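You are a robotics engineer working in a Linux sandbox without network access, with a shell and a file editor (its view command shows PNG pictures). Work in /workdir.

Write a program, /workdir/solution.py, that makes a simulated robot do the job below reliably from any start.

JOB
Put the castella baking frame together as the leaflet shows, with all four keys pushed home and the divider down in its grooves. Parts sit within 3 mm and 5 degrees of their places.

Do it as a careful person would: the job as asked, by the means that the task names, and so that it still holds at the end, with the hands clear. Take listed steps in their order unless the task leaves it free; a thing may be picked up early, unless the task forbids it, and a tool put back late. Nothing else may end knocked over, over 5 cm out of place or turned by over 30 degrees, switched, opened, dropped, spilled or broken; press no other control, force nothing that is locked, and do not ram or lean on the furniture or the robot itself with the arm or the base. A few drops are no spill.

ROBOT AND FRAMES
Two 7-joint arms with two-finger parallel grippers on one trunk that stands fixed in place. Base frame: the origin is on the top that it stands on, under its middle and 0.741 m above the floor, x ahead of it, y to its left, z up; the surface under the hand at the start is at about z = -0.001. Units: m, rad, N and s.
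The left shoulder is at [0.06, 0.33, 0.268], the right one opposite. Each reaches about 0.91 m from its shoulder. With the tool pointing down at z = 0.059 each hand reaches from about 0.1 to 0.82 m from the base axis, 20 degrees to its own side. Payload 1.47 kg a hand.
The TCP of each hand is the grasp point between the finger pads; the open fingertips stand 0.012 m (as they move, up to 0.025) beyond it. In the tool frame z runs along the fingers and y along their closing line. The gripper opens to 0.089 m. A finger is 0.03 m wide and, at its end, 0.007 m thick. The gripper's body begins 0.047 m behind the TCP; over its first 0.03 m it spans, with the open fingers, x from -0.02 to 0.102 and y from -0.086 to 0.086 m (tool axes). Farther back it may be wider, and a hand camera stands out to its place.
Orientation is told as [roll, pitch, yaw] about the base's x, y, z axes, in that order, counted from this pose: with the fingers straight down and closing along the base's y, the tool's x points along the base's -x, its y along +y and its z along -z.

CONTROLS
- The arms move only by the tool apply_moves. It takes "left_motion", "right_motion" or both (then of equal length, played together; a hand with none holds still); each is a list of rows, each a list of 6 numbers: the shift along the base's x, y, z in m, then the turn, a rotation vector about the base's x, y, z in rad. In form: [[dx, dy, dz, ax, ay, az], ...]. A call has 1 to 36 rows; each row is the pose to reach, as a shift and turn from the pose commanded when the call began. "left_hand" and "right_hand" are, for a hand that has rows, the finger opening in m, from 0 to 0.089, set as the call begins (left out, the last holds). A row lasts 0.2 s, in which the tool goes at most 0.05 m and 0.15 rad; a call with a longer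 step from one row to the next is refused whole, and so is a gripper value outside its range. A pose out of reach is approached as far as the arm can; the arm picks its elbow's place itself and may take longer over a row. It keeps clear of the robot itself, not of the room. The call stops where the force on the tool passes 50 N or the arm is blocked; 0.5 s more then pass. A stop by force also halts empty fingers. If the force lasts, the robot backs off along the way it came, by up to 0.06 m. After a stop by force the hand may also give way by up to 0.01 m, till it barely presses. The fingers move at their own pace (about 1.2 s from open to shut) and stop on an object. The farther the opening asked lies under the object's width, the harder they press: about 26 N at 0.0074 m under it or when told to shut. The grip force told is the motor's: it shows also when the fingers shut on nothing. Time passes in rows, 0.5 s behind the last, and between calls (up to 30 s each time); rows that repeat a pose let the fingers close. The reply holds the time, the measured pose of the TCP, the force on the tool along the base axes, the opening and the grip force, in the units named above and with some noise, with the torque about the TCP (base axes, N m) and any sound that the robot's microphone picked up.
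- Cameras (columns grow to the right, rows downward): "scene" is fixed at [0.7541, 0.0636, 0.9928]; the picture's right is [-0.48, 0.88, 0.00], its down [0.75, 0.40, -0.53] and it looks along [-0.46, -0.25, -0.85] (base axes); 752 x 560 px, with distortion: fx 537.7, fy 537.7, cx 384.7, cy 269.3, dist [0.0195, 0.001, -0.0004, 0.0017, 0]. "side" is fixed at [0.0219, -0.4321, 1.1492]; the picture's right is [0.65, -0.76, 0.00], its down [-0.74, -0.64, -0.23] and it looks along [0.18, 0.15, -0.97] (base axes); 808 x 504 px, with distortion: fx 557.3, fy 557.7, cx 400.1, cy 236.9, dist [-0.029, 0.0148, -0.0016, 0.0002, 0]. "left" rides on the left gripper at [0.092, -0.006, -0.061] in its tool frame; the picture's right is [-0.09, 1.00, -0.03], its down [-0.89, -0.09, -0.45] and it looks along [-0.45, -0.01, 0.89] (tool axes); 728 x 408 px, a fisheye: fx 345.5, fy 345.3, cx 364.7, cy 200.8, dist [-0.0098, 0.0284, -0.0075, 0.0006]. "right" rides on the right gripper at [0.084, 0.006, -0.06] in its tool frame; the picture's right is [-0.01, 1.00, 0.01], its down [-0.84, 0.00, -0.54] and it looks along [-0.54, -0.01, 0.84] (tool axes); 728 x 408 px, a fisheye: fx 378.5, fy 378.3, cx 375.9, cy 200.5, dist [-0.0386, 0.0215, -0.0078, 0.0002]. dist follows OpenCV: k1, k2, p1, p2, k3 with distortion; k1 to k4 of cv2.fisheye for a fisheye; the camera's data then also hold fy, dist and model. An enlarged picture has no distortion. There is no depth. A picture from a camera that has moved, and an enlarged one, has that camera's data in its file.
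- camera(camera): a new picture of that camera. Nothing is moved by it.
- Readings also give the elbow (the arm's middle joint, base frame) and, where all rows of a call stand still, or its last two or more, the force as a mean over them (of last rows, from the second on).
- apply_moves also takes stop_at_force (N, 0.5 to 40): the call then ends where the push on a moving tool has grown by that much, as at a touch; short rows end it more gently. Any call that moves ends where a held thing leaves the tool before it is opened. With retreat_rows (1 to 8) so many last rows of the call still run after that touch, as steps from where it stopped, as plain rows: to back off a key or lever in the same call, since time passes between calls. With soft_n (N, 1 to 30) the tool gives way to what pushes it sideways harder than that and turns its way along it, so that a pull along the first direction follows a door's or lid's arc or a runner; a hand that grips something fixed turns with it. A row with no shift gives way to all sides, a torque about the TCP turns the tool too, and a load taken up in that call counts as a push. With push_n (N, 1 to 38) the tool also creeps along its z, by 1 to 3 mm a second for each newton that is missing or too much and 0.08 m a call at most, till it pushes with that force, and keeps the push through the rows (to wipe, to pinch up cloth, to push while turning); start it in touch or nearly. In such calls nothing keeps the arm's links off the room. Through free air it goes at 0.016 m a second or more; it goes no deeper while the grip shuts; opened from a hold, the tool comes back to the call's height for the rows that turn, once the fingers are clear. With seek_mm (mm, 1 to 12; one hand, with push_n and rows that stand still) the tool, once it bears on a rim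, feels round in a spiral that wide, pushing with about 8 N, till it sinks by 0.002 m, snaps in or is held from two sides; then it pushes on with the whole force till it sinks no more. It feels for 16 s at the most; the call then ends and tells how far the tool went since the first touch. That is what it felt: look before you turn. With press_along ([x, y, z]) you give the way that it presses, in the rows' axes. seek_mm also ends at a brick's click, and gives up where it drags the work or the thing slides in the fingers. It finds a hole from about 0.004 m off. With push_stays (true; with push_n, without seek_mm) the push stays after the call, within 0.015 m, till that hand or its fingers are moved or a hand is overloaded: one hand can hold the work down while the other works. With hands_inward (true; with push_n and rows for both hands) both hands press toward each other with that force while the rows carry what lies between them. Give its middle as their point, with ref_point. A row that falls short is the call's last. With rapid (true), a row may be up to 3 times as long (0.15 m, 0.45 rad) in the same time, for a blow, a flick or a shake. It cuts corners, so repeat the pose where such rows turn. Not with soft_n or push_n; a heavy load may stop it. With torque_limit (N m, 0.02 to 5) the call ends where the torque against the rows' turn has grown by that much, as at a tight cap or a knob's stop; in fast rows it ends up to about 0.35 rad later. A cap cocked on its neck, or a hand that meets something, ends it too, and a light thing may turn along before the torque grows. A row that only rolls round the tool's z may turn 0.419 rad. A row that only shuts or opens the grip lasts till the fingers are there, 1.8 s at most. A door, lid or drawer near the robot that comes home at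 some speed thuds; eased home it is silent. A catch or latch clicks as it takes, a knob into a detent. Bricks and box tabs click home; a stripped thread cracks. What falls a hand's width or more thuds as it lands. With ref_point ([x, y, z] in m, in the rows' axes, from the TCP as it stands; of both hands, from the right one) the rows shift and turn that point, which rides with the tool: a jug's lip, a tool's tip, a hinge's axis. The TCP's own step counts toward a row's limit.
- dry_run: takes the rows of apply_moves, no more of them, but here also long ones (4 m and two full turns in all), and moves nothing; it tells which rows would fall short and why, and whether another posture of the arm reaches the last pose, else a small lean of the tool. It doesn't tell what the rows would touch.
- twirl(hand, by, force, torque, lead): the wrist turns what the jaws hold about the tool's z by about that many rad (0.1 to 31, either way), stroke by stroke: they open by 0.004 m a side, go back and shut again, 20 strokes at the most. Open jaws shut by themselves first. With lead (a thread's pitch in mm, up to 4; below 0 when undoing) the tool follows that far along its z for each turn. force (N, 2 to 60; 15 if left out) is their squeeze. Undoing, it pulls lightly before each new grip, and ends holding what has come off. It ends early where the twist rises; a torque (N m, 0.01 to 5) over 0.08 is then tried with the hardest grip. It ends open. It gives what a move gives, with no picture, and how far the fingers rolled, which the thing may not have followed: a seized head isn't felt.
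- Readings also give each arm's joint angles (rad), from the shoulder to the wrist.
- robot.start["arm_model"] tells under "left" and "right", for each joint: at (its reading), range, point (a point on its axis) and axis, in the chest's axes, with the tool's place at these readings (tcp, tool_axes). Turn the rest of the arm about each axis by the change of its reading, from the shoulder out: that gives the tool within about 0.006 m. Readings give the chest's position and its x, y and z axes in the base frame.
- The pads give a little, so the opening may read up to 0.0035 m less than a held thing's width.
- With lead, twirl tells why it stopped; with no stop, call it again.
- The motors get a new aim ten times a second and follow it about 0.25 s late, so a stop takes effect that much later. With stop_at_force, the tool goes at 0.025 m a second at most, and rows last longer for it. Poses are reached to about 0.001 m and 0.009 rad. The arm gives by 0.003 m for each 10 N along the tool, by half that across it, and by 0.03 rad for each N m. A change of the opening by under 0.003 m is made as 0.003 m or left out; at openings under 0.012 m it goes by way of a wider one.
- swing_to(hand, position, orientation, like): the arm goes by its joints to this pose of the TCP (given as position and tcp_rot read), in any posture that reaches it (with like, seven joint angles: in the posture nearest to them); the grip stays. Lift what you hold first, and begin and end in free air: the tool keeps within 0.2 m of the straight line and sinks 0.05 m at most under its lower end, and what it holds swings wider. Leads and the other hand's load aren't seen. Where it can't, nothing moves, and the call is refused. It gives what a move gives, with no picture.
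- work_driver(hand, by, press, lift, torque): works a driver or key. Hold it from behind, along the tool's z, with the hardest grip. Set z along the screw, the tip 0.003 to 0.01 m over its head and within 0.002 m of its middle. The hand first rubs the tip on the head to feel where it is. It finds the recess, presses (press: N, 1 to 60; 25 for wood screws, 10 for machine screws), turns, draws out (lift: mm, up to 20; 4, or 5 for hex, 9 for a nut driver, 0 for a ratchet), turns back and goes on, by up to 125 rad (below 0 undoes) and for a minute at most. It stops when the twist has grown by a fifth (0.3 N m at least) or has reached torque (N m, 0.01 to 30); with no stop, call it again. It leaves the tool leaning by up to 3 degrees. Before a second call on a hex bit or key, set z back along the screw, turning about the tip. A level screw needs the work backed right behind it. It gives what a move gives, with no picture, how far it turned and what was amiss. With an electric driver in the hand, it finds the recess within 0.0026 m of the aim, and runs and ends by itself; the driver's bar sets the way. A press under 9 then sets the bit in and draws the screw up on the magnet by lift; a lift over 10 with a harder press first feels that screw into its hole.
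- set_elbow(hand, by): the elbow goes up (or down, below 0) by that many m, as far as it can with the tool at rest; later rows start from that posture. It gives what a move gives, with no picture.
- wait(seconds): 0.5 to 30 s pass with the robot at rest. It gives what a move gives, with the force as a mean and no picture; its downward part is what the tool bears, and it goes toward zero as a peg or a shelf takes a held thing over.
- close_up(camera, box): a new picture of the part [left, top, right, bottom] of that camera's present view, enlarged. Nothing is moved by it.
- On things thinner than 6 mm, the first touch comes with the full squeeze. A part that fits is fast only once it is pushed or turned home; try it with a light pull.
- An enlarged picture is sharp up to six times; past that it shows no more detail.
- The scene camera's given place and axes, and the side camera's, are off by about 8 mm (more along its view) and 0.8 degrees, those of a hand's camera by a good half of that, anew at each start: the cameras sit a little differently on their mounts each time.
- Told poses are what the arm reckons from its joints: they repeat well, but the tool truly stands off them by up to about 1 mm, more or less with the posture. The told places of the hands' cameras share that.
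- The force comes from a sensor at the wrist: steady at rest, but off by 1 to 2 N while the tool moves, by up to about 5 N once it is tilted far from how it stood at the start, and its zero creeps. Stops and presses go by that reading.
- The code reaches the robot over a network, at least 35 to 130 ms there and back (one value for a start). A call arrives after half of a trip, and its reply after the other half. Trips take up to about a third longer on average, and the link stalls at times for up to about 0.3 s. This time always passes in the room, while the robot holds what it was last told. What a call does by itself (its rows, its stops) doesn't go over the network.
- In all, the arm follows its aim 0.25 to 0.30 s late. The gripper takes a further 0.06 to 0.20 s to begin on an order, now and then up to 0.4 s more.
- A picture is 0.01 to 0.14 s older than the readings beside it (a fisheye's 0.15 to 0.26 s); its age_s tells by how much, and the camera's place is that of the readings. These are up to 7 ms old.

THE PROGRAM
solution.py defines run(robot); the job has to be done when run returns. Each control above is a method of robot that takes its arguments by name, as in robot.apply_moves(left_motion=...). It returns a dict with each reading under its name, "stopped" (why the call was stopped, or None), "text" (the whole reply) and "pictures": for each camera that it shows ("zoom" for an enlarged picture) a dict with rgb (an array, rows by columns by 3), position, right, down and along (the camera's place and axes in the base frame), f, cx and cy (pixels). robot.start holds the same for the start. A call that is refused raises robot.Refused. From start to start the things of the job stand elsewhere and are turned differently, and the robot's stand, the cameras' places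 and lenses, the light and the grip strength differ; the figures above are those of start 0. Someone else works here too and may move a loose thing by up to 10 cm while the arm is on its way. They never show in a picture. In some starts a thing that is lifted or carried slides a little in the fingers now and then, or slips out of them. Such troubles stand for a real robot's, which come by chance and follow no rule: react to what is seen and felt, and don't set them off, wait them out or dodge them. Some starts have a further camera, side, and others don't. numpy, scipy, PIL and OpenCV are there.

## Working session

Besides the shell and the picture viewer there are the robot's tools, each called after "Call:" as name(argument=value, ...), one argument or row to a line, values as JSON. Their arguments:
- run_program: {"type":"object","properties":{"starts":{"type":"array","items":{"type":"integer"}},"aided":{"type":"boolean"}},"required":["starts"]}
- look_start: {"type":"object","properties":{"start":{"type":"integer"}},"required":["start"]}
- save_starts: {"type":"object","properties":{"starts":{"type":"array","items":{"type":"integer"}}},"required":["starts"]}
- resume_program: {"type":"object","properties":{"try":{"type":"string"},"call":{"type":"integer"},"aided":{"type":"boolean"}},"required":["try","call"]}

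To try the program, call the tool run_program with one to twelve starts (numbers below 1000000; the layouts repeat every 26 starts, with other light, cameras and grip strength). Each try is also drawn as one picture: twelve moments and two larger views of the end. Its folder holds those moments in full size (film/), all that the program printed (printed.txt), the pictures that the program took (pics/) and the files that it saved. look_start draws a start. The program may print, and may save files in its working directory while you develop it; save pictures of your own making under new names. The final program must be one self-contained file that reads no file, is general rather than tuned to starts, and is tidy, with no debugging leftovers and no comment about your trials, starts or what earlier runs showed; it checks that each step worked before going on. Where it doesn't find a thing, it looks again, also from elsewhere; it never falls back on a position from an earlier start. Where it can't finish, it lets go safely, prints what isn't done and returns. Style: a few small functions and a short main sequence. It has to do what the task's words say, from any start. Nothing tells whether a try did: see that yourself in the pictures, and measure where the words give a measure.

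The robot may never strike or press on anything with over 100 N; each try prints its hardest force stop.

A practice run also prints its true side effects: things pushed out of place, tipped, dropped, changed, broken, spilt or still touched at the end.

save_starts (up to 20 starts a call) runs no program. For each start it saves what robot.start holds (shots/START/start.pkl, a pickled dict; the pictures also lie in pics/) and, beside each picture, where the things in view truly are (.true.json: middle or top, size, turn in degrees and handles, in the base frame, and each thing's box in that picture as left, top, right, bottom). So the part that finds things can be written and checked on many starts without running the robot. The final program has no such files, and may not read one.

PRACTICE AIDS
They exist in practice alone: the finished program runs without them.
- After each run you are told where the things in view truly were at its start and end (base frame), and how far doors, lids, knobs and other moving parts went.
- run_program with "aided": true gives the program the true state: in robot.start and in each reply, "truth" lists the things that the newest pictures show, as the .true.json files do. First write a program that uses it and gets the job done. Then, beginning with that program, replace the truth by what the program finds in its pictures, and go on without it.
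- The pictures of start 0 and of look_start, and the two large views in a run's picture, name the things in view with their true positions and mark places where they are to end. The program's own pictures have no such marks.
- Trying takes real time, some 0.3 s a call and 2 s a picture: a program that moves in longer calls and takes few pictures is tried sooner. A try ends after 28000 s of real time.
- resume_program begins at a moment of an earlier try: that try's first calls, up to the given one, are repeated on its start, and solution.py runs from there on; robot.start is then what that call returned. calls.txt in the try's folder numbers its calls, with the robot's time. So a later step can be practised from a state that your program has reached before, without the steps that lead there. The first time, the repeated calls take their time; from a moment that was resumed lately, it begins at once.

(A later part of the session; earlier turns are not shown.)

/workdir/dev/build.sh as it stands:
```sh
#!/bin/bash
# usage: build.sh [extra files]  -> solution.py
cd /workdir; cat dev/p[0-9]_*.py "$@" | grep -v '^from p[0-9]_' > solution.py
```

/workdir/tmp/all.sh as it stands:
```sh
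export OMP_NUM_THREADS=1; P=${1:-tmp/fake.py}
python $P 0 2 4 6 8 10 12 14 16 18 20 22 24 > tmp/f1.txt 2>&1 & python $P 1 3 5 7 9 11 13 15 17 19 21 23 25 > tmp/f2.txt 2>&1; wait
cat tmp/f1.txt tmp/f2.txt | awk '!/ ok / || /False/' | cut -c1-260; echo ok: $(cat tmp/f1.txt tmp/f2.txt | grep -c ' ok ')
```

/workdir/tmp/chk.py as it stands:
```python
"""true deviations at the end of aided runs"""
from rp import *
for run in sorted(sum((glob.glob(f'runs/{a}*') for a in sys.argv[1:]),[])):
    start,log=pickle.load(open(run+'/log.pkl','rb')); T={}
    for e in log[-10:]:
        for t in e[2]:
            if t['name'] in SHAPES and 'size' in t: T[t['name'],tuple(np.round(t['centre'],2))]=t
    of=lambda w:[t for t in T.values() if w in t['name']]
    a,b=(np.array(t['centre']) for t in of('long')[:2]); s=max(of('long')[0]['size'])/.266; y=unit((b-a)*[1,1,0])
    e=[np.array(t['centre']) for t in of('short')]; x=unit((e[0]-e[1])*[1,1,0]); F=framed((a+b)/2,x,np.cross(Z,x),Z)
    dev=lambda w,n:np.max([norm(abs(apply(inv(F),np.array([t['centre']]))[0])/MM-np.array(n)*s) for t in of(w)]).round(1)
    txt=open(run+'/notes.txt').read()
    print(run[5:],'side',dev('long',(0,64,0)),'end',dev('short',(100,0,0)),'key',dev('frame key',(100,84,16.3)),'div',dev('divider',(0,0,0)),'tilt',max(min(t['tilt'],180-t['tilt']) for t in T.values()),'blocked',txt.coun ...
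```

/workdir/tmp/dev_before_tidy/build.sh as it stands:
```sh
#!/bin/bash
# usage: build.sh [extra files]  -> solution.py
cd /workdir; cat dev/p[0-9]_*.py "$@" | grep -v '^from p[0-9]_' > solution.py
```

```bash
cd /workdir && cat dev/p6_assembly.py; cat dev/dbg.py
```

```text
from p5_handling import *


# ---------------------------------------------------------------- the frame

class Seat:
    """Where a part belongs in the frame (mm and quarter turns), and from how far off it is slid there."""

    def __init__(self, shape, at, quarters, run=0, limits=(3, 2.5, 2, 0.06)):
        self.shape, self.at, self.turn = shape, np.array(at) * MM, Z * quarters * np.pi / 2
        self.run, self.limits = run * MM, limits

    def pose(self, cell, frame=None, out=0.0):
        frame = cell.base.T @ pose(0.064 * cell.scale * Y) if frame is None else frame
        return frame @ pose((self.at + out * self.run * Y) * cell.scale, self.turn)

    def facing(self, cell, part, out=0.0):
        """The seat's pose, turned the way round that the part is."""
        poses = self.pose(cell, out=out) @ self.shape.alike
        return poses[np.argmin(norm(change(poses, part.T), axis=1))]

    def holds(self, cell, limits=None):
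        """The part that is within the limits (mm along, across and up the frame, and rad) of the seat, if any."""
        for part in cell.of(self.shape):
            way = change(self.facing(cell, part), part.T)
            if (np.r_[abs(way[:3] @ cell.base.T[:3, :3]) / MM, norm(way[3:])] < (limits or self.limits)).all():
                return part
        return None

    def zone(self, cell, frame=None):
        """The room that the part and the fingers beside it pass through."""
        half = abs(pose(turn=self.turn)[:3, :3]) @ self.shape.half
        low, high = (self.at - half) / MM - 16, (self.at + half + self.run * Y) / MM + 16
        return placed(MIDDLE.pose(cell, frame) @ pose(turn=-MIDDLE.turn), boxes(*np.c_[low, high]), cell.scale)


FIRST_SIDE = Seat(SIDE, (0, -64, 0), 0)
ENDS = [Seat(END, (x, 0, 0), 1, run=66) for x in (-100, 100)]
SECOND_SIDE = Seat(SIDE, (0, 64, 0), 2, run=64, limits=(2.5, 2, 2, 0.02))
# Holes and grooves fix the keys and the divider sideways, so it is their depth that is checked closely.
KEYS = [Seat(KEY, (x, 84 * s, 16.3), s, limits=(8, 8, 2.2, 0.2))
        for x, s in ((-100, -1), (100, 1), (100, -1), (-100, 1))]
MIDDLE = Seat(DIVIDER, (0, 0, 0), 1, limits=(5, 5, 1.8, 0.1))
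WALLS = [FIRST_SIDE, *ENDS, SECOND_SIDE]
SNUG = (1.3, 2, 2, 0.02)        # the second side's limits before the keys lock it
PATIENCE = 12                   # how many rounds may start with equally many parts left


def plan_joint(cell, seat, frame, start, others):
    """Grasps for one hand to steady the first side while the other slides a part from `start` to its seat."""
    base, goal = FIRST_SIDE.pose(cell, frame), seat.pose(cell, frame)
    stroke = axis(base, 1) * dot(axis(base, 1), place(goal) - place(start))
    stages, seated = np.array([stroke, NIL, stroke + HOVER * Z, HOVER * Z]), placed(goal, seat.shape.bulk, cell.scale)

    def usable(hand, shape, T, shifts, obstacles):
        every = grasps(cell, shape, T)
        square = near(every.approach @ every.hold, np.eye(4), MM, 0.01) & (every.opening > every.width + 0.012)
        every = pick(every, square)
        tools = moved((T @ every.approach)[:, None], shifts)
        kept = within_reach(hand, tools[:, :2]).all(1)
        for k in range(len(shifts[:2])):
            kept[kept] = room_from_above(hand, tools[kept, k], every.opening[kept], obstacles) > 0.003
        angles = hand.joints(tools[kept])
        swinging_in = angles[:, -1:] - np.c_[[0.12, 0.25]] * np.eye(7)[0]
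        angles = np.concatenate([angles, swinging_in], 1)
        return pick(every, kept), hand.body(hand.tool_at(angles), angles, 0.04)

    best = np.inf,
    for worker in cell.hands:
        pushes, pushing = usable(worker, seat.shape, start, stages, others)
        stays, staying = usable(worker.other, SIDE, base, NIL[None], np.concatenate([others, seated]))
        awkward = stays.cost + 20 * abs(place(stays.approach)[:, 0] - seat.at[0])
        for k in np.argsort(awkward):
            better = np.flatnonzero(1.5 * pushes.cost + awkward[k] < best[0])
            for stage in range(pushing.shape[1]):
                if len(better):
                    better = better[gap(pushing[better, stage], claimed(staying[k, 0]), 0.018) >= 0.018]
            for j in better[:1]:
                best = 1.5 * pushes.cost[j] + awkward[k], worker, pick(pushes, j), pick(stays, k)
    if np.isinf(best[0]):
        raise Setback(f"the hands have no room to slide the {seat.shape.name} home")
    return best


def plan_site(cell):
    """The long side to begin with and the frame's pose: in reach of both hands, with the fewest parts to move."""
    x, y, quarter = choices(np.arange(-0.3, 0.3, 0.02), np.arange(-0.07, 0.071, 0.014), np.arange(4))
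    sides, ends = cell.of(SIDE), cell.of(END)
    frames = cell.settled(SIDE, cell.board @ pose(x * X + y * Y, quarter * np.pi / 2 * Z))
    frames = np.concatenate([frames, [upright(side) @ pose(0.064 * cell.scale * Y) for side in sides]])
    feet = np.array([(x, y, 0) for x in (-115, 115) for y in (-80, 140)]) * MM * cell.scale
    zones = np.stack([seat.zone(cell, frames) for seat in WALLS], 1)
    fixed = np.concatenate([grown(cell.bulk(cell.of(HOLDER)), 0.02), TRUNK, *(hand.column for hand in cell.hands)])
    free = (cell.on_board(apply(frames, feet), 0.008).all(1) & (gap(zones, fixed) > 0).all(1)
            & (gap(zones, cell.furniture) > -0.008).all(1) & (frames[:, 2, 2] > 0.99))
    frames, zones = frames[free], zones[free]
    crossing = {part: (gap(zones, cell.bulk([part]), 0.05) < 0.04 * part.fallen) * (1 + part.fallen)
                for part in cell.parts}
    spans = np.array([norm((place(frames) - hand.shoulder)[:, :2], axis=1) for hand in cell.hands])
    crowding = -12 * gap(zones, cell.bulk(cell.of(HOLDER) + cell.of(DIVIDER)), 0.08).min(1).clip(0)
    drawbacks, sites = crowding + 60 * ((spans - 0.47) ** 2).sum(0), []
    for (first, second), pair, order in itertools.product(*map(itertools.permutations, (sides, ends, (1, 2)))):
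        turns = {part: k for k, part in enumerate((first, *pair, second))}
        moves = sum(crossing[part][:, [0, *order, 3][:turns.get(part, 4)]].max(1, initial=0) for part in cell.parts)
        cost = moves + ~near(FIRST_SIDE.pose(cell, frames), upright(first), MM, 0.01) + drawbacks
        sites += [(cost[k], k, first) for k in np.argsort(cost)[:60]]
    plans, tried = [], []
    for cost, k, first in sorted(sites, key=lambda site: site[0]):
        if len(plans) < 4 and not any(near(frames[k], frames[j], 0.045, 0.3) for j in tried):
            tried.append(k)
            if strain := attempt(rehearse, cell, frames[k]):
                plans.append((cost + 0.25 * strain, first, frames[k]))
            note("site", cost, strain, place(frames[k]), axis(frames[k], 1))
    if not plans:
        raise Setback("there is no place to build the frame")
    return min(plans, key=lambda plan: plan[0])[1:]


def pairings(cell, holes):
    """The least awkward ways to share the holes out among the keys, and how awkward they are."""
    def awkward(hand, poses):
        tools = poses[:, None] @ every.approach
        usable = within_reach(hand, tools)
        room = np.zeros(usable.shape)
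        room[usable] = room_from_above(hand, tools[usable], np.full(usable.sum(), 0.04), hand.other.parked)
        return every.cost / 2 + 0.04 / room.clip(1e-6)

    every, starts = grasps(cell, KEY, holes[0]), np.array([key.T for key in cell.of(KEY)])
    effort = np.where(near(starts[:, None], holes, 0.012, 0.25), -5, 30)
    for hand in cell.hands:
        taking = awkward(hand, starts) * (starts[:, 2, 2:3] > 0.9)
        effort = np.minimum(effort, (taking[:, None] + awkward(hand, holes)).min(2))
    orders = np.array(list(itertools.permutations(range(len(holes)))))
    efforts = effort[np.arange(len(starts)), orders].sum(1)
    return orders[efforts < efforts.min() + 1], efforts.min()


def rehearse(cell, frame):
    """How awkward it would be to build the frame at this pose."""
    fixed = cell.bulk(cell.of(HOLDER) + cell.of(KEY))
    joints = [plan_joint(cell, seat, frame, seat.pose(cell, frame, 1), fixed)[0] for seat in WALLS[1:]]
    return sum(joints) + pairings(cell, np.array([seat.pose(cell, frame) for seat in KEYS]))[1]


def upright(part):
    """The part's pose, taken the way round that has its z axis upward."""
    poses = part.T @ part.shape.alike
    return poses[np.argmax(poses[:, 2, 2])]


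def make_room(cell, zone, part):
    """Moves what else stands loose in the zone to free places on the board; returns whether it could."""
    cleared = True
    for other in loose(cell):
        if other is not part and gap(cell.bulk([other]), zone) < -0.003:
            spots = free_spots(cell, other, other.T)
            spots = spots[gap(placed(spots, other.shape.bulk, cell.scale), zone) > 0]
            if len(spots) and (held := lift(cell, other, spots[:60:5])):
                set_down(*held)
            else:
                cleared = False
    return cleared


def fetch(cell, goals, zone=boxes()):
    """Clears the zone and lifts the first part that can be had for one of its goals, making room if need be."""
    for margin, part in itertools.product((0, 0.07), goals):
        if margin:
            make_room(cell, grown(cell.bulk([part]), margin), part)
        if (make_room(cell, zone, part) or make_room(cell, zone, None)) and (held := lift(cell, part, goals[part])):
            return held
    raise Setback(f"there is no way to get the {part.shape.name} to its place")


def on_track(cell, seat):
    """The part that stands ready for its seat or is partly in it."""
    return cell.base and seat.holds(cell, (14, seat.run / MM + 24, 3, 0.2))


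def built(cell):
    """The walls that are in the frame or on their way into it."""
    return [part for seat in WALLS if (part := on_track(cell, seat))]


def loose(cell):
    """The parts that are neither in the frame nor in the holder."""
    staying = *built(cell), cell.base and MIDDLE.holds(cell), *cell.of(HOLDER)
    return [part for part in cell.parts if part not in staying and not (part.shape is KEY and part.T[2, 2] > 0.9)]


def find_frame(cell):
    """Takes as the frame's first side the one with the most walls at it, once it has any."""
    def walls_at(side):
        side.T, cell.base = upright(side), side
        return len(built(cell)) + 0.1 * sum(bool(seat.holds(cell)) for seat in ENDS) + 0.05 * (side is former)

    former = cell.base
    if walls_at(max(cell.of(SIDE), key=walls_at)) < 2:
        cell.base = None


def account_for_keys(cell):
    """Where a key was not found, shifts the fallen planks that may hide it before the next search."""
    if len(cell.of(KEY)) < len(KEYS):
        make_room(cell, cell.bulk(part for part in loose(cell) if part.fallen and part.shape is not KEY), None)
        raise Setback("a key is nowhere to be seen")


def lay_first_side(cell):
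    """Step 1: one long side stands where there is room to build."""
    side, frame = (cell.base, None) if cell.base else plan_site(cell)
    cell.site = np.concatenate([seat.zone(cell, frame) for seat in (*WALLS, MIDDLE)])
    if not near(FIRST_SIDE.pose(cell, frame), upright(side), MM, 0.01):
        set_down(*fetch(cell, {side: FIRST_SIDE.pose(cell, frame)[None]}, FIRST_SIDE.zone(cell, frame)))
    side.T, cell.base = upright(side), side


def join(cell, seats, limits=None):
    """Steps 2 and 3: each part is stood in front of its seat and slid home."""
    def bother(choice):
        seat, part = choice
        return (sum(gap(cell.bulk([other]), seat.zone(cell)) < -0.003 for other in loose(cell) if other is not part)
                + 3 * min(gap(cell.bulk([part]), wall.zone(cell)) for wall in open_seats))

    for _ in range(len(seats) + 3):
        open_seats = [seat for seat in seats if not seat.holds(cell, limits)]
        if not open_seats:
            return
        ready = [(seat, on_track(cell, seat)) for seat in open_seats if on_track(cell, seat)]
        spare = [part for part in loose(cell) if part.shape is seats[0].shape]
        seat, part = ready[0] if ready else min(itertools.product(open_seats, spare), key=bother)
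        if ready:
            make_room(cell, seat.zone(cell), part)
        else:
            set_down(*fetch(cell, {part: seat.pose(cell, out=1)[None]}, seat.zone(cell)))
        slide_home(cell, seat, part)
    raise Setback(f"a {seats[0].shape.name} does not go home")


def way_home(cell, seat, part):
    """The poses that the part slides through. The second side goes on askew, to catch one tenon after the other."""
    goal, (along, outward) = seat.facing(cell, part), cell.base.T[:3, :2].T
    out = dot(outward, place(part.T) - place(goal))
    way = [moved(goal, outward * out)]
    if seat is SECOND_SIDE and out > 0.036 * cell.scale:
        ends = [on_track(cell, end).T for end in ENDS]
        tips = [place(T) + axis(T, 0) * np.sign(dot(axis(T, 0), outward)) * 0.1125 * cell.scale for T in ends]
        asides, outs = (tips - place(goal)) @ along - np.array([-0.1, 0.1]) * cell.scale, (tips - place(goal)) @ outward
        note("tips", asides / MM, outs / MM)
        way = []
        for aside, depths in zip(asides.repeat(2), np.array([(-6, -15), (8, -6), (8, -6), (12, 10)]) * MM):
            first, second = outs - depths
            skew = (second - first) / 0.2 / cell.scale
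            way.append(moved(goal, along * aside + outward * (first + second) / 2, Z * skew))
    return way + [moved(goal, outward * min(out, 0.015)), moved(goal, -0.0015 * outward)]


def slide_home(cell, seat, part):
    """One hand steadies the first side while the other slides the part along the board into its seat."""
    _, hand, push, stay = plan_joint(cell, seat, None, part.T, cell.bulk(p for p in cell.parts if p is not part))
    note("joint", hand.name, _, place(push.approach), axis(push.approach, 2), place(stay.approach), axis(stay.approach, 2))
    study(hand.other, built(cell))
    way = np.array(way_home(cell, seat, part)) @ inv(part.T)
    take(hand.other, cell.base, stay)
    take(hand, part, push)
    for tool in way @ hand.aim:
        stopped = hand.glide(tool, 0.003, stop_at_force=7)
        note("slid", bool(stopped), change(tool, hand.T) / MM, hand.reading("ft_force"), hand.other.reading("ft_force"))
        if stopped:
            break
    release(hand)
    release(hand.other)
    withdraw(hand)
    withdraw(hand.other)
    study(hand, built(cell))
    note("home", change(seat.facing(cell, part), part.T)[:3] @ cell.base.T[:3, :3] / MM)


def key_hole(cell, seat):
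    """Where the key belongs, going by the tenon and the side that it sits between."""
    T = seat.pose(cell)
    end, side = (min(cell.of(shape), key=lambda part: norm(place(part.T) - place(T))) for shape in (END, SIDE))
    off_end, off_side = (dot(place(T) - place(part.T), axis(part.T, 1)) for part in (end, side))
    return moved(T, -off_end * axis(end.T, 1) - (off_side + 0.02 * cell.scale) * axis(side.T, 1))


def grooves(cell):
    """Where the divider belongs, going by the two grooves."""
    a, b = (place(side.T) for side in cell.of(SIDE))
    return framed((a + b) / 2, unit(b - a), np.cross(Z, unit(b - a)), Z)


def lower_into(hand, seat, where, stages):
    """Lowers the load to where() by stages (mm aside and above) and pushes it home, while the other hand watches."""
    cell, part = hand.cell, hand.load

    def tool(aside, above):
        return moved(where() @ pose(aside * MM * X), above * MM * cell.scale * Z) @ inv(hand.hold)

    walls, (hover, mouth, entered) = built(cell), stages
    for _ in range(5):
        hand.travel(tool(*hover))
        watched = watch(hand, place(part.T) - part.shape.half[2] * Z)
        look(hand, walls, watched)
        note("aim", watched, change(hand.aim, tool(*hover)) / MM)
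        if near(hand.aim, tool(*hover), 0.012, 0.15):
            hand.glide(tool(*hover), 0.004)
            descent = (mouth, 0.004), (entered, 0.0015)
            if not any(hand.glide(tool(*stage), step, stop_at_force=5) for stage, step in descent):
                break
            note("blocked", change(where(), part.T) / MM, hand.reading("ft_force"))
            hand.glide(tool(*hover), 0.008)
    else:
        raise Setback(f"the {part.shape.name} does not enter its place")
    hand.glide(tool(0, -3), 0.003, stop_at_force=14)
    note("pushed", change(where(), part.T) / MM, hand.reading("ft_force"))
    release(hand)
    hand.glide(moved(hand.aim, hover[1] * MM * Z), 0.015)
    part.T = where()
    look(hand, walls + [part], watched)
    note("seated", change(where(), part.T) / MM)
    if not seat.holds(cell):
        raise Setback(f"the {part.shape.name} did not go home")
    part.T, part.resting = where(), True


def insert_keys(cell):
    """Step 4: the keys go down through the tenons, flat side to the frame; fallen and far keys go first."""
    def ease(key):
        distance = min(norm(place(key.T) - hand.shoulder) for hand in cell.hands)
        return key.T[2, 2] / 2 - distance + cell.rng.exponential(3 * cell.unrest)

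    while vacant := [k for k, seat in enumerate(KEYS) if not seat.holds(cell)]:
        holes = np.array([key_hole(cell, seat) for seat in KEYS])
        orders, _ = pairings(cell, holes)
        goals = {key: holes[np.intersect1d(options, vacant)] for key, options in zip(cell.of(KEY), orders.T)}
        spare = sorted((key for key in goals if len(goals[key])), key=ease)
        stuck = [key for key in spare if gap(placed(holes[vacant], KEY.bulk, cell.scale), cell.bulk([key])).min() < 0]
        hand, goal = fetch(cell, {key: goals[key] for key in stuck or spare})
        seat = KEYS[np.argmin(norm(place(holes - goal), axis=1))]
        lower_into(hand, seat, lambda: key_hole(cell, seat), ((2, 75), (1, 46), (0.7, 32)))


def insert_divider(cell):
    """Step 5: the divider goes down its grooves."""
    if not MIDDLE.holds(cell):
        hand, goal = fetch(cell, {cell.of(DIVIDER)[0]: grooves(cell)[None]})
        flip = inv(grooves(cell)) @ goal
        lower_into(hand, MIDDLE, lambda: grooves(cell) @ flip, ((0, 84), (0, 74), (0, 60)))


def undone(cell):
    """The names of the parts that are not in their places."""
    return [seat.shape.name for seat in (*WALLS, *KEYS, MIDDLE) if not (cell.base and seat.holds(cell))]


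def assemble(cell):
    """The leaflet's five steps; each passes over what is done already."""
    account_for_keys(cell)
    lay_first_side(cell)
    join(cell, ENDS)
    join(cell, [SECOND_SIDE], None if any(seat.holds(cell) for seat in KEYS) else SNUG)
    insert_keys(cell)
    insert_divider(cell)


def run(robot):
    """Looks and builds in rounds till a look shows the frame whole; rounds without progress vary their choices."""
    cell = Cell(robot)
    cell.find_bench([cell.view(name, picture) for name, picture in robot.start["pictures"].items()])
    rounds = collections.Counter()
    while rounds[left := len(undone(cell))] < PATIENCE:
        cell.unrest = min(0.04 * rounds[left] ** 2, 0.8)
        rounds[left] += 1
        try:
            survey(cell)
            find_frame(cell)
            if not undone(cell):
                break
            assemble(cell)
        except (Setback, robot.Refused) as setback:
            note("SETBACK", *(f.name for f in traceback.extract_tb(setback.__traceback__)[1:]))
            print(f"Setback: {setback}.")
            for hand in sorted(cell.hands, key=lambda hand: bool(hand.load)):
                attempt(let_go, hand)
    for hand in cell.hands:
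        attempt(hand.park)
    print(f"Not in place: {', '.join(undone(cell))}." if undone(cell) else "The frame is together.")


# ================= development only
import pickle, time, traceback
np.set_printoptions(precision=2, suppress=True, linewidth=200)
DBG = dict(calls=0, truth=[], log=[], t0=time.time(), looks=0, quiet=False)
SHAPES = {'long frame side': SIDE, 'short frame end': END, 'loaf divider': DIVIDER, 'frame key': KEY, 'key holder': HOLDER}


def note(*a):
    def f(x):
        if isinstance(x, (float, np.floating)):
            return '%.3g' % x
        if isinstance(x, list) and x and isinstance(x[0], (float, np.floating)):
            return str(np.array(x))
        return str(x)
    if not DBG['quiet']:
        print('#%d' % DBG['calls'], *map(f, a), flush=True)


def true_error(part):
    c = [t for t in DBG['truth'] if SHAPES.get(t['name']) is part.shape and 'size' in t]
    if not c:
        return None
    t = min(c, key=lambda t: norm(t['centre'] - place(part.T)))
    yaw = np.degrees(np.arctan2(part.T[1, 0], part.T[0, 0])) - t['yaw'] - (0 if part.shape is SIDE else 90)
    return np.r_[(place(part.T) - t['centre']) / MM, (yaw + 90) % (360 if part.shape is KEY else 180) - 90, t['tilt']].round(1)


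def state_of(cell):
    return dict(parts=[(p.shape.name, p.T.copy(), p.resting) for p in cell.parts], level=cell.level, scale=cell.scale,
                board=(cell.board, cell.board_half, cell.furniture), calibrated=cell.calibrated,
                base=cell.parts.index(cell.base) if cell.base in cell.parts else None,
                cams={n: (c.error, c.tint) for n, c in cell.cameras.items()},
                hands=[(cell.parts.index(h.load) if h.load in cell.parts else None, h.hold, h.aim, None, h.parked) for h in cell.hands],
                reply={k: v for k, v in cell.reply.items() if k != 'pictures'})


def restore(cell, s):
    by = {x.name: x for x in SHAPES.values()}
    cell.parts = [Part(by[n], T, r) for n, T, r in s['parts']]
    cell.level, cell.scale, cell.calibrated = s['level'], s['scale'], s['calibrated']
    cell.board, cell.board_half, cell.furniture = s['board']
    cell.base = None if s['base'] is None else cell.parts[s['base']]
    for n, (e, t) in s['cams'].items():
        cell.cameras[n].error, cell.cameras[n].tint = e, t
    for h, (k, *rest) in zip(cell.hands, s['hands']):
        h.load = None if k is None else cell.parts[k]
        h.hold, h.aim, h.nest, h.parked = rest
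    cell.reply = s['reply']


def record(cell, views, parts, before=None):
    note('look', views[0].camera.name, len(views), 'pic', len(DBG['log']), 'view', views[-1].error / MM)
    for p, T in zip(parts, before or [p.T for p in parts]):
        note('    ', p.shape.name, 'moved', (change(T, p.T) / MM).round(1), 'sup %.2f/%d' % support(cell, views, p), 'err', true_error(p))


class Spy:
    def __init__(self, robot):
        self.robot, self.start, self.Refused = robot, robot.start, robot.Refused

    def __getattr__(self, name):
        def call(**arguments):
            DBG['calls'] += 1
            reply = getattr(self.robot, name)(**arguments)
            if reply.get('pictures'):
                DBG['truth'] = reply.get('truth', [])
                DBG['log'].append((DBG['calls'], reply['pictures'], DBG['truth'], state_of(DBG['cell'])))
            if reply.get('stopped'):
                note('STOP', name, reply['stopped'])
            for row in reply.get('text', '').splitlines():
                if 'sound' in row.lower() or 'heard' in row.lower():
                    note('SOUND', row)
            return reply
        return call


_cell_init, _run = Cell.__init__, run


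def _init(self, robot):
    DBG['cell'] = self
    _cell_init(self, robot)


Cell.__init__ = _init


def run(robot):
    import io, contextlib
    out = io.StringIO()
    try:
        with contextlib.redirect_stdout(out):
            _run(Spy(robot))
    except Exception:
        out.write(traceback.format_exc()[-900:])
    open('notes.txt', 'w').write(out.getvalue())
    pickle.dump((robot.start, DBG['log']), open('log.pkl', 'wb'))
    print(*[row[:200] for row in out.getvalue().splitlines() if not row.startswith('#')][-14:], sep='\n')
    print('calls', DBG['calls'], 'pictures', len(DBG['log']), 'real %.0f cpu %.0f' % (time.time() - DBG['t0'], time.process_time()))
```

```bash
cd /workdir && time bash tmp/all.sh tmp/drop.py; dev/build.sh dev/dbg.py; df -h /workdir | tail -1
```

```text
ok: 26
/dev/vda        252G   18G   64G  22% /
real	3m17.194s
user	6m14.837s
sys	0m4.747s
```

Call:
run_program(
  starts=[219,223,301,302,303,304,305,306],
  aided=true,
)

```text
start 219: the program ran to its end; ended at 746 s after 391 calls; force stops 0; side effects: none; picture: runs/041_start219/film.png
truly, at the start (base frame, m): long frame side middle [0.62, -0.166, 0.042], turned -114.0 degrees; short frame end middle [0.32, -0.124, 0.042], turned 3.0 degrees; long frame side middle [0.852, -0.242, 0.042], turned 97.0 degrees; loaf divider middle [0.272, -0.139, 0.042], turned -8.0 degrees; frame key middle [0.17, -0.199, 0.057], turned -10.0 degrees; frame key middle [0.164, -0.14, 0.057], turned -12.0 degrees; short frame end middle [0.573, -0.184, 0.042], turned -23.0 degrees; frame key middle [0.177, -0.08, 0.057], turned -12.0 degrees; frame key middle [0.19, -0.019, 0.057], turned -12.0 degrees; open biscuit bag middle [0.154, -0.748, 0.116], turned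 93.0 degrees; bag sealer power button middle [0.383, -0.81, 0.134], slid to -0.0 (shut 0.0, open 0.004); open biscuit bag middle [0.14, -0.848, 0.116], turned -103.0 degrees; bag sealer arm middle [0.385, -0.946, 0.253], turned to -0.0 degrees (shut 0.0, open 24.0); green prep board middle [0.531, -0.146, 0.0], turned 170.0 degrees; leaflet middle [0.48, -0.421, 0.127], turned 170.0 degrees; wrapping cloth middle [-0.094, -0.81, 0.105], its own corners [[-0.175, -0.639, 0.105], [-0.231, -0.93, 0.105], [-0.022, -0.976, 0.105], [0.034, -0.685, 0.105]], 100% lying open
truly, at the end (base frame, m): long frame side middle [0.493, -0.037, 0.042], turned 170.0 degrees; short frame end middle [0.581, -0.119, 0.042], turned -10.0 degrees; long frame side middle [0.469, -0.167, 0.042], turned -10.0 degrees; loaf divider middle [0.481, -0.103, 0.042], turned 170.0 degrees; frame key middle [0.566, -0.205, 0.059], turned 170.0 degrees; frame key middle [0.396, 0.001, 0.059], turned -10.0 degrees; short frame end middle [0.381, -0.085, 0.042], turned 170.0 degrees; frame key middle [0.365, -0.17, 0.059], turned 170.0 degrees; frame key middle [0.597, -0.034, 0.059], turned -10.0 degrees; leaflet middle [0.48, -0.421, 0.127], turned 170.0 degrees; open biscuit bag middle [0.154, -0.748, 0.116], turned 93.0 degrees; bag sealer power button middle [0.383, -0.81, 0.134], slid to -0.0 (shut 0.0, open 0.004)
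truly, parts that move: bag sealer power button slides from 0 (shut) to 4 (open) mm: -0 at the start, -0 to -0 on the way, -0 at the end; bag sealer arm turns from 0 (shut) to 24 (open) degrees: -0 at the start, -0 to -0 on the way, -0 at the end; packing bench first top drawer slides from 0 (shut) to 328 (open) mm: 0 at the start, 0 to 0 on the way, 0 at the end
Setback: a short end slipped out of the right hand.
The frame is together.
calls 391 pictures 90 real 1205 cpu 90

start 223: the program ran to its end; ended at 775 s after 403 calls; force stops 0; side effects: none; picture: runs/041_start223/film.png
truly, at the start (base frame, m): long frame side middle [0.426, 0.031, 0.041], turned -84.0 degrees; short frame end middle [0.377, -0.011, 0.041], turned 13.0 degrees; long frame side middle [0.885, 0.082, 0.041], turned 29.0 degrees; loaf divider middle [0.295, -0.01, 0.041], turned -170.0 degrees; frame key middle [0.195, 0.058, 0.056], turned -168.0 degrees; frame key middle [0.208, -0.005, 0.056], turned -168.0 degrees; short frame end middle [0.702, 0.034, 0.041], turned 0.0 degrees; frame key middle [0.221, -0.069, 0.056], turned -168.0 degrees; frame key middle [0.233, -0.132, 0.056], turned -168.0 degrees; key holder middle [0.213, -0.033, 0.029], turned -168.0 degrees; leaflet middle [0.598, -0.224, 0.124], turned -170.0 degrees; green prep board middle [0.552, 0.052, -0.003], turned -170.0 degrees
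truly, at the end (base frame, m): long frame side middle [0.33, 0.002, 0.041], turned -80.0 degrees; short frame end middle [0.379, 0.119, 0.041], turned -80.0 degrees; long frame side middle [0.885, 0.082, 0.041], turned 29.0 degrees; loaf divider middle [0.295, -0.01, 0.041], turned -170.0 degrees; frame key middle [0.195, 0.058, 0.056], turned -168.0 degrees; frame key middle [0.208, -0.005, 0.056], turned -168.0 degrees; short frame end middle [0.487, -0.081, 0.041], turned 100.0 degrees; frame key middle [0.221, -0.069, 0.056], turned -168.0 degrees; frame key middle [0.233, -0.132, 0.056], turned -168.0 degrees; open biscuit bag middle [0.463, -0.638, 0.112], turned -89.0 degrees; leaflet middle [0.598, -0.224, 0.124], turned -170.0 degrees; bag sealer power button middle [0.64, -0.623, 0.131], slid to -0.0 (shut 0.0, open 0.004)
truly, parts that move: bag sealer power button slides from 0 (shut) to 4 (open) mm: -0 at the start, -0 to -0 on the way, -0 at the end
Setback: the hands have no room to slide the short end home.
Setback: the hands have no room to slide the short end home.
Setback: the hands have no room to slide the short end home.
Setback: the hands have no room to slide the short end home.
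Setback: the hands have no room to slide the short end home.
Setback: the hands have no room to slide the short end home.
Setback: the hands have no room to slide the short end home.
Setback: the hands have no room to slide the short end home.
Setback: the hands have no room to slide the short end home.
Setback: the hands have no room to slide the short end home.
Setback: the hands have no room to slide the short end home.
Setback: the hands have no room to slide the short end home.
Setback: the hands have no room to slide the short end home.
Not in place: short end, long side, key, key, key, key, divider.
calls 403 pictures 154 real 1109 cpu 164

start 301: the program ran to its end; ended at 510 s after 295 calls; force stops 0; side effects: none; picture: runs/041_start301/film.png
truly, at the start (base frame, m): long frame side middle [0.426, 0.031, 0.041], turned -84.0 degrees; short frame end middle [0.377, -0.011, 0.041], turned 13.0 degrees; long frame side middle [0.885, 0.082, 0.041], turned 29.0 degrees; loaf divider middle [0.295, -0.01, 0.041], turned -170.0 degrees; frame key middle [0.195, 0.058, 0.056], turned -168.0 degrees; frame key middle [0.208, -0.005, 0.056], turned -168.0 degrees; short frame end middle [0.702, 0.034, 0.041], turned 0.0 degrees; frame key middle [0.221, -0.069, 0.056], turned -168.0 degrees; frame key middle [0.233, -0.132, 0.056], turned -168.0 degrees; leaflet middle [0.598, -0.223, 0.124], turned -170.0 degrees; key holder middle [0.213, -0.033, 0.029], turned -168.0 degrees; green prep board middle [0.552, 0.052, -0.003], turned -170.0 degrees
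truly, at the end (base frame, m): long frame side middle [0.425, 0.03, 0.041], turned -84.0 degrees; short frame end middle [0.483, 0.144, 0.041], turned 96.0 degrees; long frame side middle [0.563, 0.045, 0.041], turned 96.0 degrees; loaf divider middle [0.495, 0.037, 0.041], turned 96.0 degrees; frame key middle [0.415, -0.079, 0.058], turned 96.0 degrees; frame key middle [0.392, 0.134, 0.058], turned 96.0 degrees; short frame end middle [0.506, -0.069, 0.041], turned -83.0 degrees; frame key middle [0.596, -0.058, 0.058], turned -84.0 degrees; frame key middle [0.574, 0.155, 0.058], turned -84.0 degrees; open biscuit bag middle [0.463, -0.638, 0.112], turned -89.0 degrees; leaflet middle [0.598, -0.223, 0.124], turned -170.0 degrees; bag sealer power button middle [0.64, -0.622, 0.131], slid to -0.0 (shut 0.0, open 0.004)
truly, parts that move: bag sealer power button slides from 0 (shut) to 4 (open) mm: -0 at the start, -0 to -0 on the way, -0 at the end
The frame is together.
calls 295 pictures 73 real 891 cpu 62

start 302: the program ran to its end; ended at 875 s after 470 calls; force stops 0; side effects: none; picture: runs/041_start302/film.png
truly, at the start (base frame, m): long frame side middle [0.52, -0.058, 0.036], turned 64.0 degrees; short frame end middle [0.324, -0.081, 0.036], turned -149.0 degrees; long frame side middle [0.857, -0.136, 0.036], turned 73.0 degrees; loaf divider middle [0.258, -0.063, 0.036], turned -162.0 degrees; frame key middle [0.176, -0.196, 0.049], turned -4.0 degrees; frame key middle [0.173, -0.114, 0.05], turned -5.0 degrees; short frame end middle [0.707, -0.107, 0.036], turned -151.0 degrees; frame key middle [0.167, -0.071, 0.049], turned 11.0 degrees; frame key middle [0.184, -0.02, 0.05], turned 4.0 degrees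; leaflet middle [0.539, -0.351, 0.125], turned 179.0 degrees; green prep board middle [0.516, -0.07, -0.002], turned 179.0 degrees; key holder middle [0.19, -0.107, 0.026], turned 4.0 degrees
truly, at the end (base frame, m): long frame side middle [0.416, -0.027, 0.036], turned -91.0 degrees; short frame end middle [0.478, 0.065, 0.036], turned -91.0 degrees; long frame side middle [0.536, -0.029, 0.036], turned 89.0 degrees; loaf divider middle [0.477, -0.028, 0.036], turned -91.0 degrees; frame key middle [0.554, -0.121, 0.052], turned -91.0 degrees; frame key middle [0.557, 0.063, 0.052], turned -91.0 degrees; short frame end middle [0.475, -0.12, 0.036], turned -91.0 degrees; frame key middle [0.399, 0.067, 0.052], turned 89.0 degrees; frame key middle [0.396, -0.119, 0.052], turned 88.0 degrees; leaflet middle [0.539, -0.351, 0.125], turned 179.0 degrees; open biscuit bag middle [0.223, -0.716, 0.114], turned 65.0 degrees; bag sealer power button middle [0.474, -0.749, 0.132], slid to -0.0 (shut 0.0, open 0.004)
truly, parts that move: bag sealer power button slides from 0 (shut) to 4 (open) mm: -0 at the start, -0 to -0 on the way, -0 at the end
Setback: a short end slipped out of the left hand.
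Setback: a short end slipped out of the right hand.
Setback: a key is not where it was.
Setback: the fingers did not close on the key.
The frame is together.
calls 470 pictures 122 real 1393 cpu 120

start 303: the program ran to its end; ended at 615 s after 335 calls; force stops 0; side effects: none; picture: runs/041_start303/film.png
truly, at the start (base frame, m): long frame side middle [0.508, 0.02, 0.046], turned -10.0 degrees; short frame end middle [0.334, -0.037, 0.046], turned 7.0 degrees; long frame side middle [0.799, 0.024, 0.046], turned -42.0 degrees; loaf divider middle [0.246, -0.028, 0.046], turned -149.0 degrees; frame key middle [0.118, 0.007, 0.061], turned -160.0 degrees; frame key middle [0.14, -0.053, 0.061], turned -160.0 degrees; short frame end middle [0.676, -0.031, 0.046], turned 107.0 degrees; frame key middle [0.162, -0.114, 0.061], turned -160.0 degrees; frame key middle [0.185, -0.174, 0.061], turned -160.0 degrees; leaflet middle [0.561, -0.239, 0.13], turned -168.0 degrees; green prep board middle [0.502, 0.034, 0.003], turned -168.0 degrees; key holder middle [0.15, -0.08, 0.034], turned -160.0 degrees
truly, at the end (base frame, m): long frame side middle [0.402, -0.002, 0.046], turned -77.0 degrees; short frame end middle [0.446, 0.118, 0.046], turned 103.0 degrees; long frame side middle [0.537, 0.029, 0.046], turned 103.0 degrees; loaf divider middle [0.471, 0.014, 0.046], turned 103.0 degrees; frame key middle [0.357, 0.097, 0.064], turned 103.0 degrees; frame key middle [0.582, -0.07, 0.064], turned -77.0 degrees; short frame end middle [0.493, -0.09, 0.046], turned -77.0 degrees; frame key middle [0.405, -0.11, 0.064], turned 103.0 degrees; frame key middle [0.534, 0.138, 0.064], turned -77.0 degrees; open biscuit bag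 middle [0.362, -0.651, 0.118], turned -84.0 degrees; leaflet middle [0.561, -0.239, 0.13], turned -168.0 degrees; bag sealer power button middle [0.62, -0.636, 0.137], slid to -0.0 (shut 0.0, open 0.004)
truly, parts that move: bag sealer power button slides from 0 (shut) to 4 (open) mm: -0 at the start, -0 to -0 on the way, -0 at the end
Setback: a long side slipped out of the left hand.
The frame is together.
calls 335 pictures 82 real 1053 cpu 77

start 304: the program ran to its end; ended at 560 s after 329 calls; force stops 0; side effects: none; picture: runs/041_start304/film.png
truly, at the start (base frame, m): long frame side middle [0.479, -0.076, 0.043], turned 65.0 degrees; short frame end middle [0.397, -0.079, 0.043], turned 161.0 degrees; long frame side middle [0.397, 0.394, 0.043], turned 97.0 degrees; loaf divider middle [0.392, -0.255, 0.043], turned 77.0 degrees; frame key middle [0.502, -0.331, 0.057], turned 103.0 degrees; frame key middle [0.444, -0.345, 0.057], turned 103.0 degrees; short frame end middle [0.412, 0.201, 0.043], turned 86.0 degrees; frame key middle [0.386, -0.358, 0.057], turned 103.0 degrees; frame key middle [0.327, -0.371, 0.057], turned 103.0 degrees; key holder middle [0.418, -0.351, 0.032], turned 103.0 degrees; green prep board middle [0.378, 0.016, 0.002], turned -88.0 degrees; leaflet middle [0.657, 0.024, 0.129], turned -88.0 degrees
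truly, at the end (base frame, m): long frame side middle [0.465, 0.003, 0.043], turned 93.0 degrees; short frame end middle [0.406, -0.098, 0.043], turned 93.0 degrees; long frame side middle [0.337, -0.003, 0.043], turned -87.0 degrees; loaf divider middle [0.402, 0.0, 0.043], turned -87.0 degrees; frame key middle [0.49, -0.094, 0.059], turned -87.0 degrees; frame key middle [0.312, 0.095, 0.059], turned 93.0 degrees; short frame end middle [0.395, 0.099, 0.043], turned 93.0 degrees; frame key middle [0.48, 0.102, 0.059], turned -87.0 degrees; frame key middle [0.322, -0.101, 0.059], turned 93.0 degrees
The frame is together.
calls 329 pictures 75 real 954 cpu 62

start 305: the program ran to its end; ended at 585 s after 317 calls; force stops 0; side effects: none; picture: runs/041_start305/film.png
truly, at the start (base frame, m): long frame side middle [0.448, 0.044, 0.042], turned 78.0 degrees; short frame end middle [0.4, -0.166, 0.042], turned 46.0 degrees; long frame side middle [0.414, 0.391, 0.042], turned 180.0 degrees; loaf divider middle [0.339, -0.214, 0.042], turned 82.0 degrees; frame key middle [0.431, -0.33, 0.056], turned 73.0 degrees; frame key middle [0.375, -0.313, 0.056], turned 73.0 degrees; short frame end middle [0.432, 0.247, 0.042], turned -26.0 degrees; frame key middle [0.318, -0.295, 0.056], turned 73.0 degrees; frame key middle [0.262, -0.278, 0.056], turned 73.0 degrees; green prep board middle [0.366, 0.059, 0.002], turned -98.0 degrees; key holder middle [0.35, -0.305, 0.031], turned 73.0 degrees; leaflet middle [0.643, 0.022, 0.129], turned -98.0 degrees
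truly, at the end (base frame, m): long frame side middle [0.448, 0.046, 0.042], turned 78.0 degrees; short frame end middle [0.407, 0.153, 0.042], turned -102.0 degrees; long frame side middle [0.325, 0.072, 0.042], turned -102.0 degrees; loaf divider middle [0.387, 0.059, 0.042], turned 78.0 degrees; frame key middle [0.447, -0.054, 0.058], turned -102.0 degrees; frame key middle [0.285, -0.019, 0.058], turned 78.0 degrees; short frame end middle [0.366, -0.036, 0.042], turned 78.0 degrees; frame key middle [0.326, 0.171, 0.058], turned 78.0 degrees; frame key middle [0.487, 0.136, 0.058], turned -103.0 degrees
The frame is together.
calls 317 pictures 73 real 945 cpu 58

start 306: the program ran to its end; ended at 716 s after 393 calls; force stops 0; side effects: none; picture: runs/041_start306/film.png
truly, at the start (base frame, m): long frame side middle [0.402, -0.033, 0.042], turned 64.0 degrees; short frame end middle [0.359, -0.216, 0.042], turned 78.0 degrees; long frame side middle [0.364, 0.336, 0.042], turned 69.0 degrees; loaf divider middle [0.381, -0.258, 0.042], turned 74.0 degrees; frame key middle [0.475, -0.356, 0.056], turned 76.0 degrees; frame key middle [0.44, -0.329, 0.056], turned 82.0 degrees; short frame end middle [0.372, 0.196, 0.042], turned -85.0 degrees; frame key middle [0.367, -0.33, 0.056], turned 76.0 degrees; frame key middle [0.312, -0.317, 0.056], turned 76.0 degrees; key holder middle [0.397, -0.337, 0.032], turned 76.0 degrees; green prep board middle [0.334, -0.006, 0.004], turned -88.0 degrees; leaflet middle [0.614, 0.006, 0.131], turned -88.0 degrees
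truly, at the end (base frame, m): long frame side middle [0.403, -0.033, 0.042], turned 64.0 degrees; short frame end middle [0.388, 0.075, 0.042], turned -115.0 degrees; long frame side middle [0.295, 0.018, 0.042], turned -116.0 degrees; loaf divider middle [0.35, -0.008, 0.042], turned 65.0 degrees; frame key middle [0.38, -0.124, 0.058], turned -116.0 degrees; frame key middle [0.238, -0.057, 0.058], turned 64.0 degrees; short frame end middle [0.309, -0.09, 0.042], turned -116.0 degrees; frame key middle [0.317, 0.109, 0.058], turned 65.0 degrees; frame key middle [0.459, 0.042, 0.058], turned -116.0 degrees; key holder middle [0.396, -0.338, 0.032], turned 76.0 degrees
Setback: the left hand finds too few places to look from.
Setback: a key is not where it was.
The frame is together.
calls 393 pictures 101 real 1114 cpu 96
```

```bash
cd /workdir; python tmp/chk.py 041 2>&1 | tail -12; grep -v -E 'relocate|look |^#[0-9]+      ' runs/041_start223/notes.txt | head -60 | cut -c1-220
```

```text
041_start219 side 1.3 end 0.4 key 1.9 div 1.0 tilt 0 blocked 0 astray 0 setbacks 1 thud 0
041_start223 side 217.3 end 178.4 key 332.6 div 316.8 tilt 0 blocked 0 astray 0 setbacks 13 thud 0
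041_start301 side 0.8 end 0.5 key 2.5 div 1.1 tilt 0 blocked 0 astray 0 setbacks 0 thud 0
041_start302 side 0.6 end 1.0 key 2.1 div 1.0 tilt 0 blocked 0 astray 0 setbacks 4 thud 1
041_start303 side 1.2 end 0.7 key 2.1 div 1.6 tilt 0 blocked 0 astray 0 setbacks 1 thud 0
041_start304 side 1.2 end 0.8 key 2.7 div 1.0 tilt 0 blocked 0 astray 0 setbacks 0 thud 0
041_start305 side 0.6 end 1.2 key 1.3 div 0.5 tilt 0 blocked 0 astray 0 setbacks 0 thud 0
041_start306 side 0.8 end 1.0 key 2.2 div 1.1 tilt 0 blocked 0 astray 0 setbacks 2 thud 0
#29 found long side [0.88 0.08 0.04] [0. 0. 1.] 0.8
#29 found key holder [ 0.21 -0.03  0.03] [0. 0. 1.] 0.753
#29 found short end [ 0.38 -0.01  0.04] [0. 0. 1.] 0.902
#29 found short end [0.7  0.03 0.04] [0. 0. 1.] 0.818
#29 found divider [ 0.29 -0.01  0.04] [0. 0. 1.] 0.817
#29 found key [0.19 0.06 0.06] [0. 0. 1.] 0.82
#29 found key [ 0.22 -0.07  0.06] [0. 0. 1.] 0.814
#29 found key [ 0.23 -0.13  0.06] [0. 0. 1.] 0.75
#41 found key [ 0.21 -0.    0.06] [0. 0. 1.] 0.797
#61     key 0.805 [ 0. -0.  1.] [-1.9  1.6  0.3 -0.5  0. ]
#61     key 0.79 [-0.01  0.03  1.  ] [-1.5  1.1 -0.4  2.8  0. ]
#61     key 0.694 [0. 0. 1.] [-0.4  0.4 -0.3  0.2  0. ]
#61     key 0.837 [-0.    0.03  1.  ] [-1.6  0.7 -0.5 -1.4  0. ]
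#61 site 0.906 38 [0.5  0.03 0.04] [0.98 0.17 0.  ]
#61 site 0.957 37.8 [0.4  0.01 0.04] [0.98 0.17 0.  ]
#61 site 1.27 38.2 [0.51 0.08 0.04] [0.98 0.17 0.  ]
#61 site 1.39 37.9 [0.48 0.03 0.04] [-0.98 -0.17  0.  ]
#61 lift long side left 2.15 0.0303 [0.   0.   0.03] [ 0.  0. -1.]
#69 grip long side 0.0192 0.0193 [-0.3 -0.6  0.2]
#75 set down [-0.21 -0.12  0.15  1.45  0.18 -1.87]
#77 lift short end left 2.15 0.0303 [0.   0.   0.03] [ 0.  0. -1.]
#82 grip short end 0.0195 0.0193 [ 0.2 -0.7  0.1]
#88 set down [ 0.02 -0.2   0.75 -2.99  4.06  1.95]
#90 joint left 9.72 [0.   0.   0.03] [ 0.  0. -1.] [0.09 0.   0.03] [ 0.  0. -1.]
#100 grip long side 0.0192 0.0193 [-0.5  0.1  0.2]
#107 grip short end 0.0192 0.0193 [-0.2 -0.4 -0.1]
#108 slid False [ 0.37 -0.04  0.06  1.97  0.35  2.15] [-0.4 -0.1  0.7] [-0.7 -0.3 -0.3]
#109 slid False [ 0.28 -0.48  0.06  2.32 -1.62  2.15] [-0.4 -0.3 -0.4] [-0.9 -0.3 -0.1]
#110 slid False [ 0.22 -0.04  0.16  0.35 -1.97  2.15] [ 1.1 -0.3 -0.2] [-0.9 -0.5  0.4]
#118 home [-0.28  0.45  0.  ]
#118 lift short end left 2.18 0.0373 [-0.02  0.    0.03] [ 0.  0. -1.]
#123 grip short end 0.0195 0.0193 [ 0.1 -0.2 -0.1]
#129 set down [ 0.41 -0.21  1.41 -0.43 -3.52 -0.04]
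#131 SETBACK assemble join slide_home plan_joint
Setback: the hands have no room to slide the short end home.
#152     key 0.856 [ 0. -0.  1.] [-1.5  1.1  0.3 -3.5  0. ]
#152     key 0.802 [ 0. -0.  1.] [-1.4  1.1 -0.6 -2.3  0. ]
#152     key 0.722 [0. 0. 1.] [-1.6  1.  -0.2 -0.5  0. ]
#152     key 0.719 [-0.  0.  1.] [-0.8 -0.4 -0.1 -2.9  0. ]
#152 SETBACK assemble join slide_home plan_joint
Setback: the hands have no room to slide the short end home.
#175     key 0.88 [-0.01  0.02  1.  ] [-0.8  1.  -0.8 -1.1  0. ]
#175     key 0.789 [ 0. -0.  1.] [-1.1  1.8  0.3 -1.5  0. ]
#175     key 0.863 [0. 0. 1.] [-1.4  1.4  0.4  1.7  0. ]
#175     key 0.774 [-0.  0.  1.] [-0.   0.1 -0.7 -0.7  0. ]
#175 SETBACK assemble join slide_home plan_joint
Setback: the hands have no room to slide the short end home.
#198     key 0.889 [-0.01  0.02  1.  ] [-1.2  1.  -0.7 -0.9  0. ]
#198     key 0.842 [0. 0. 1.] [-1.8  1.2  0.3  2.9  0. ]
#198     key 0.829 [-0.01  0.01  1.  ] [-1.3  1.7  0.  -1.4  0. ]
#198     key 0.767 [-0.  0.  1.] [-0.1  0.2 -0.8 -0.8  0. ]
#198 SETBACK assemble join slide_home plan_joint
Setback: the hands have no room to slide the short end home.
#221     key 0.885 [-0.01  0.02  1.  ] [-0.7  0.3 -1.  -0.3  0. ]
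#221     key 0.78 [-0. -0.  1.] [-0.9  0.8 -1.  -1.6  0. ]
#221     key 0.795 [0. 0. 1.] [-1.3  0.7  0.1  2.9  0. ]
#221     key 0.769 [-0.  0.  1.] [ 0.3 -0.3 -0.8 -0.4  0. ]
#221 SETBACK assemble join slide_home plan_joint
Setback: the hands have no room to slide the short end home.
#244 found key [ 0.23 -0.13  0.06] [0. 0. 1.] 0.748
```

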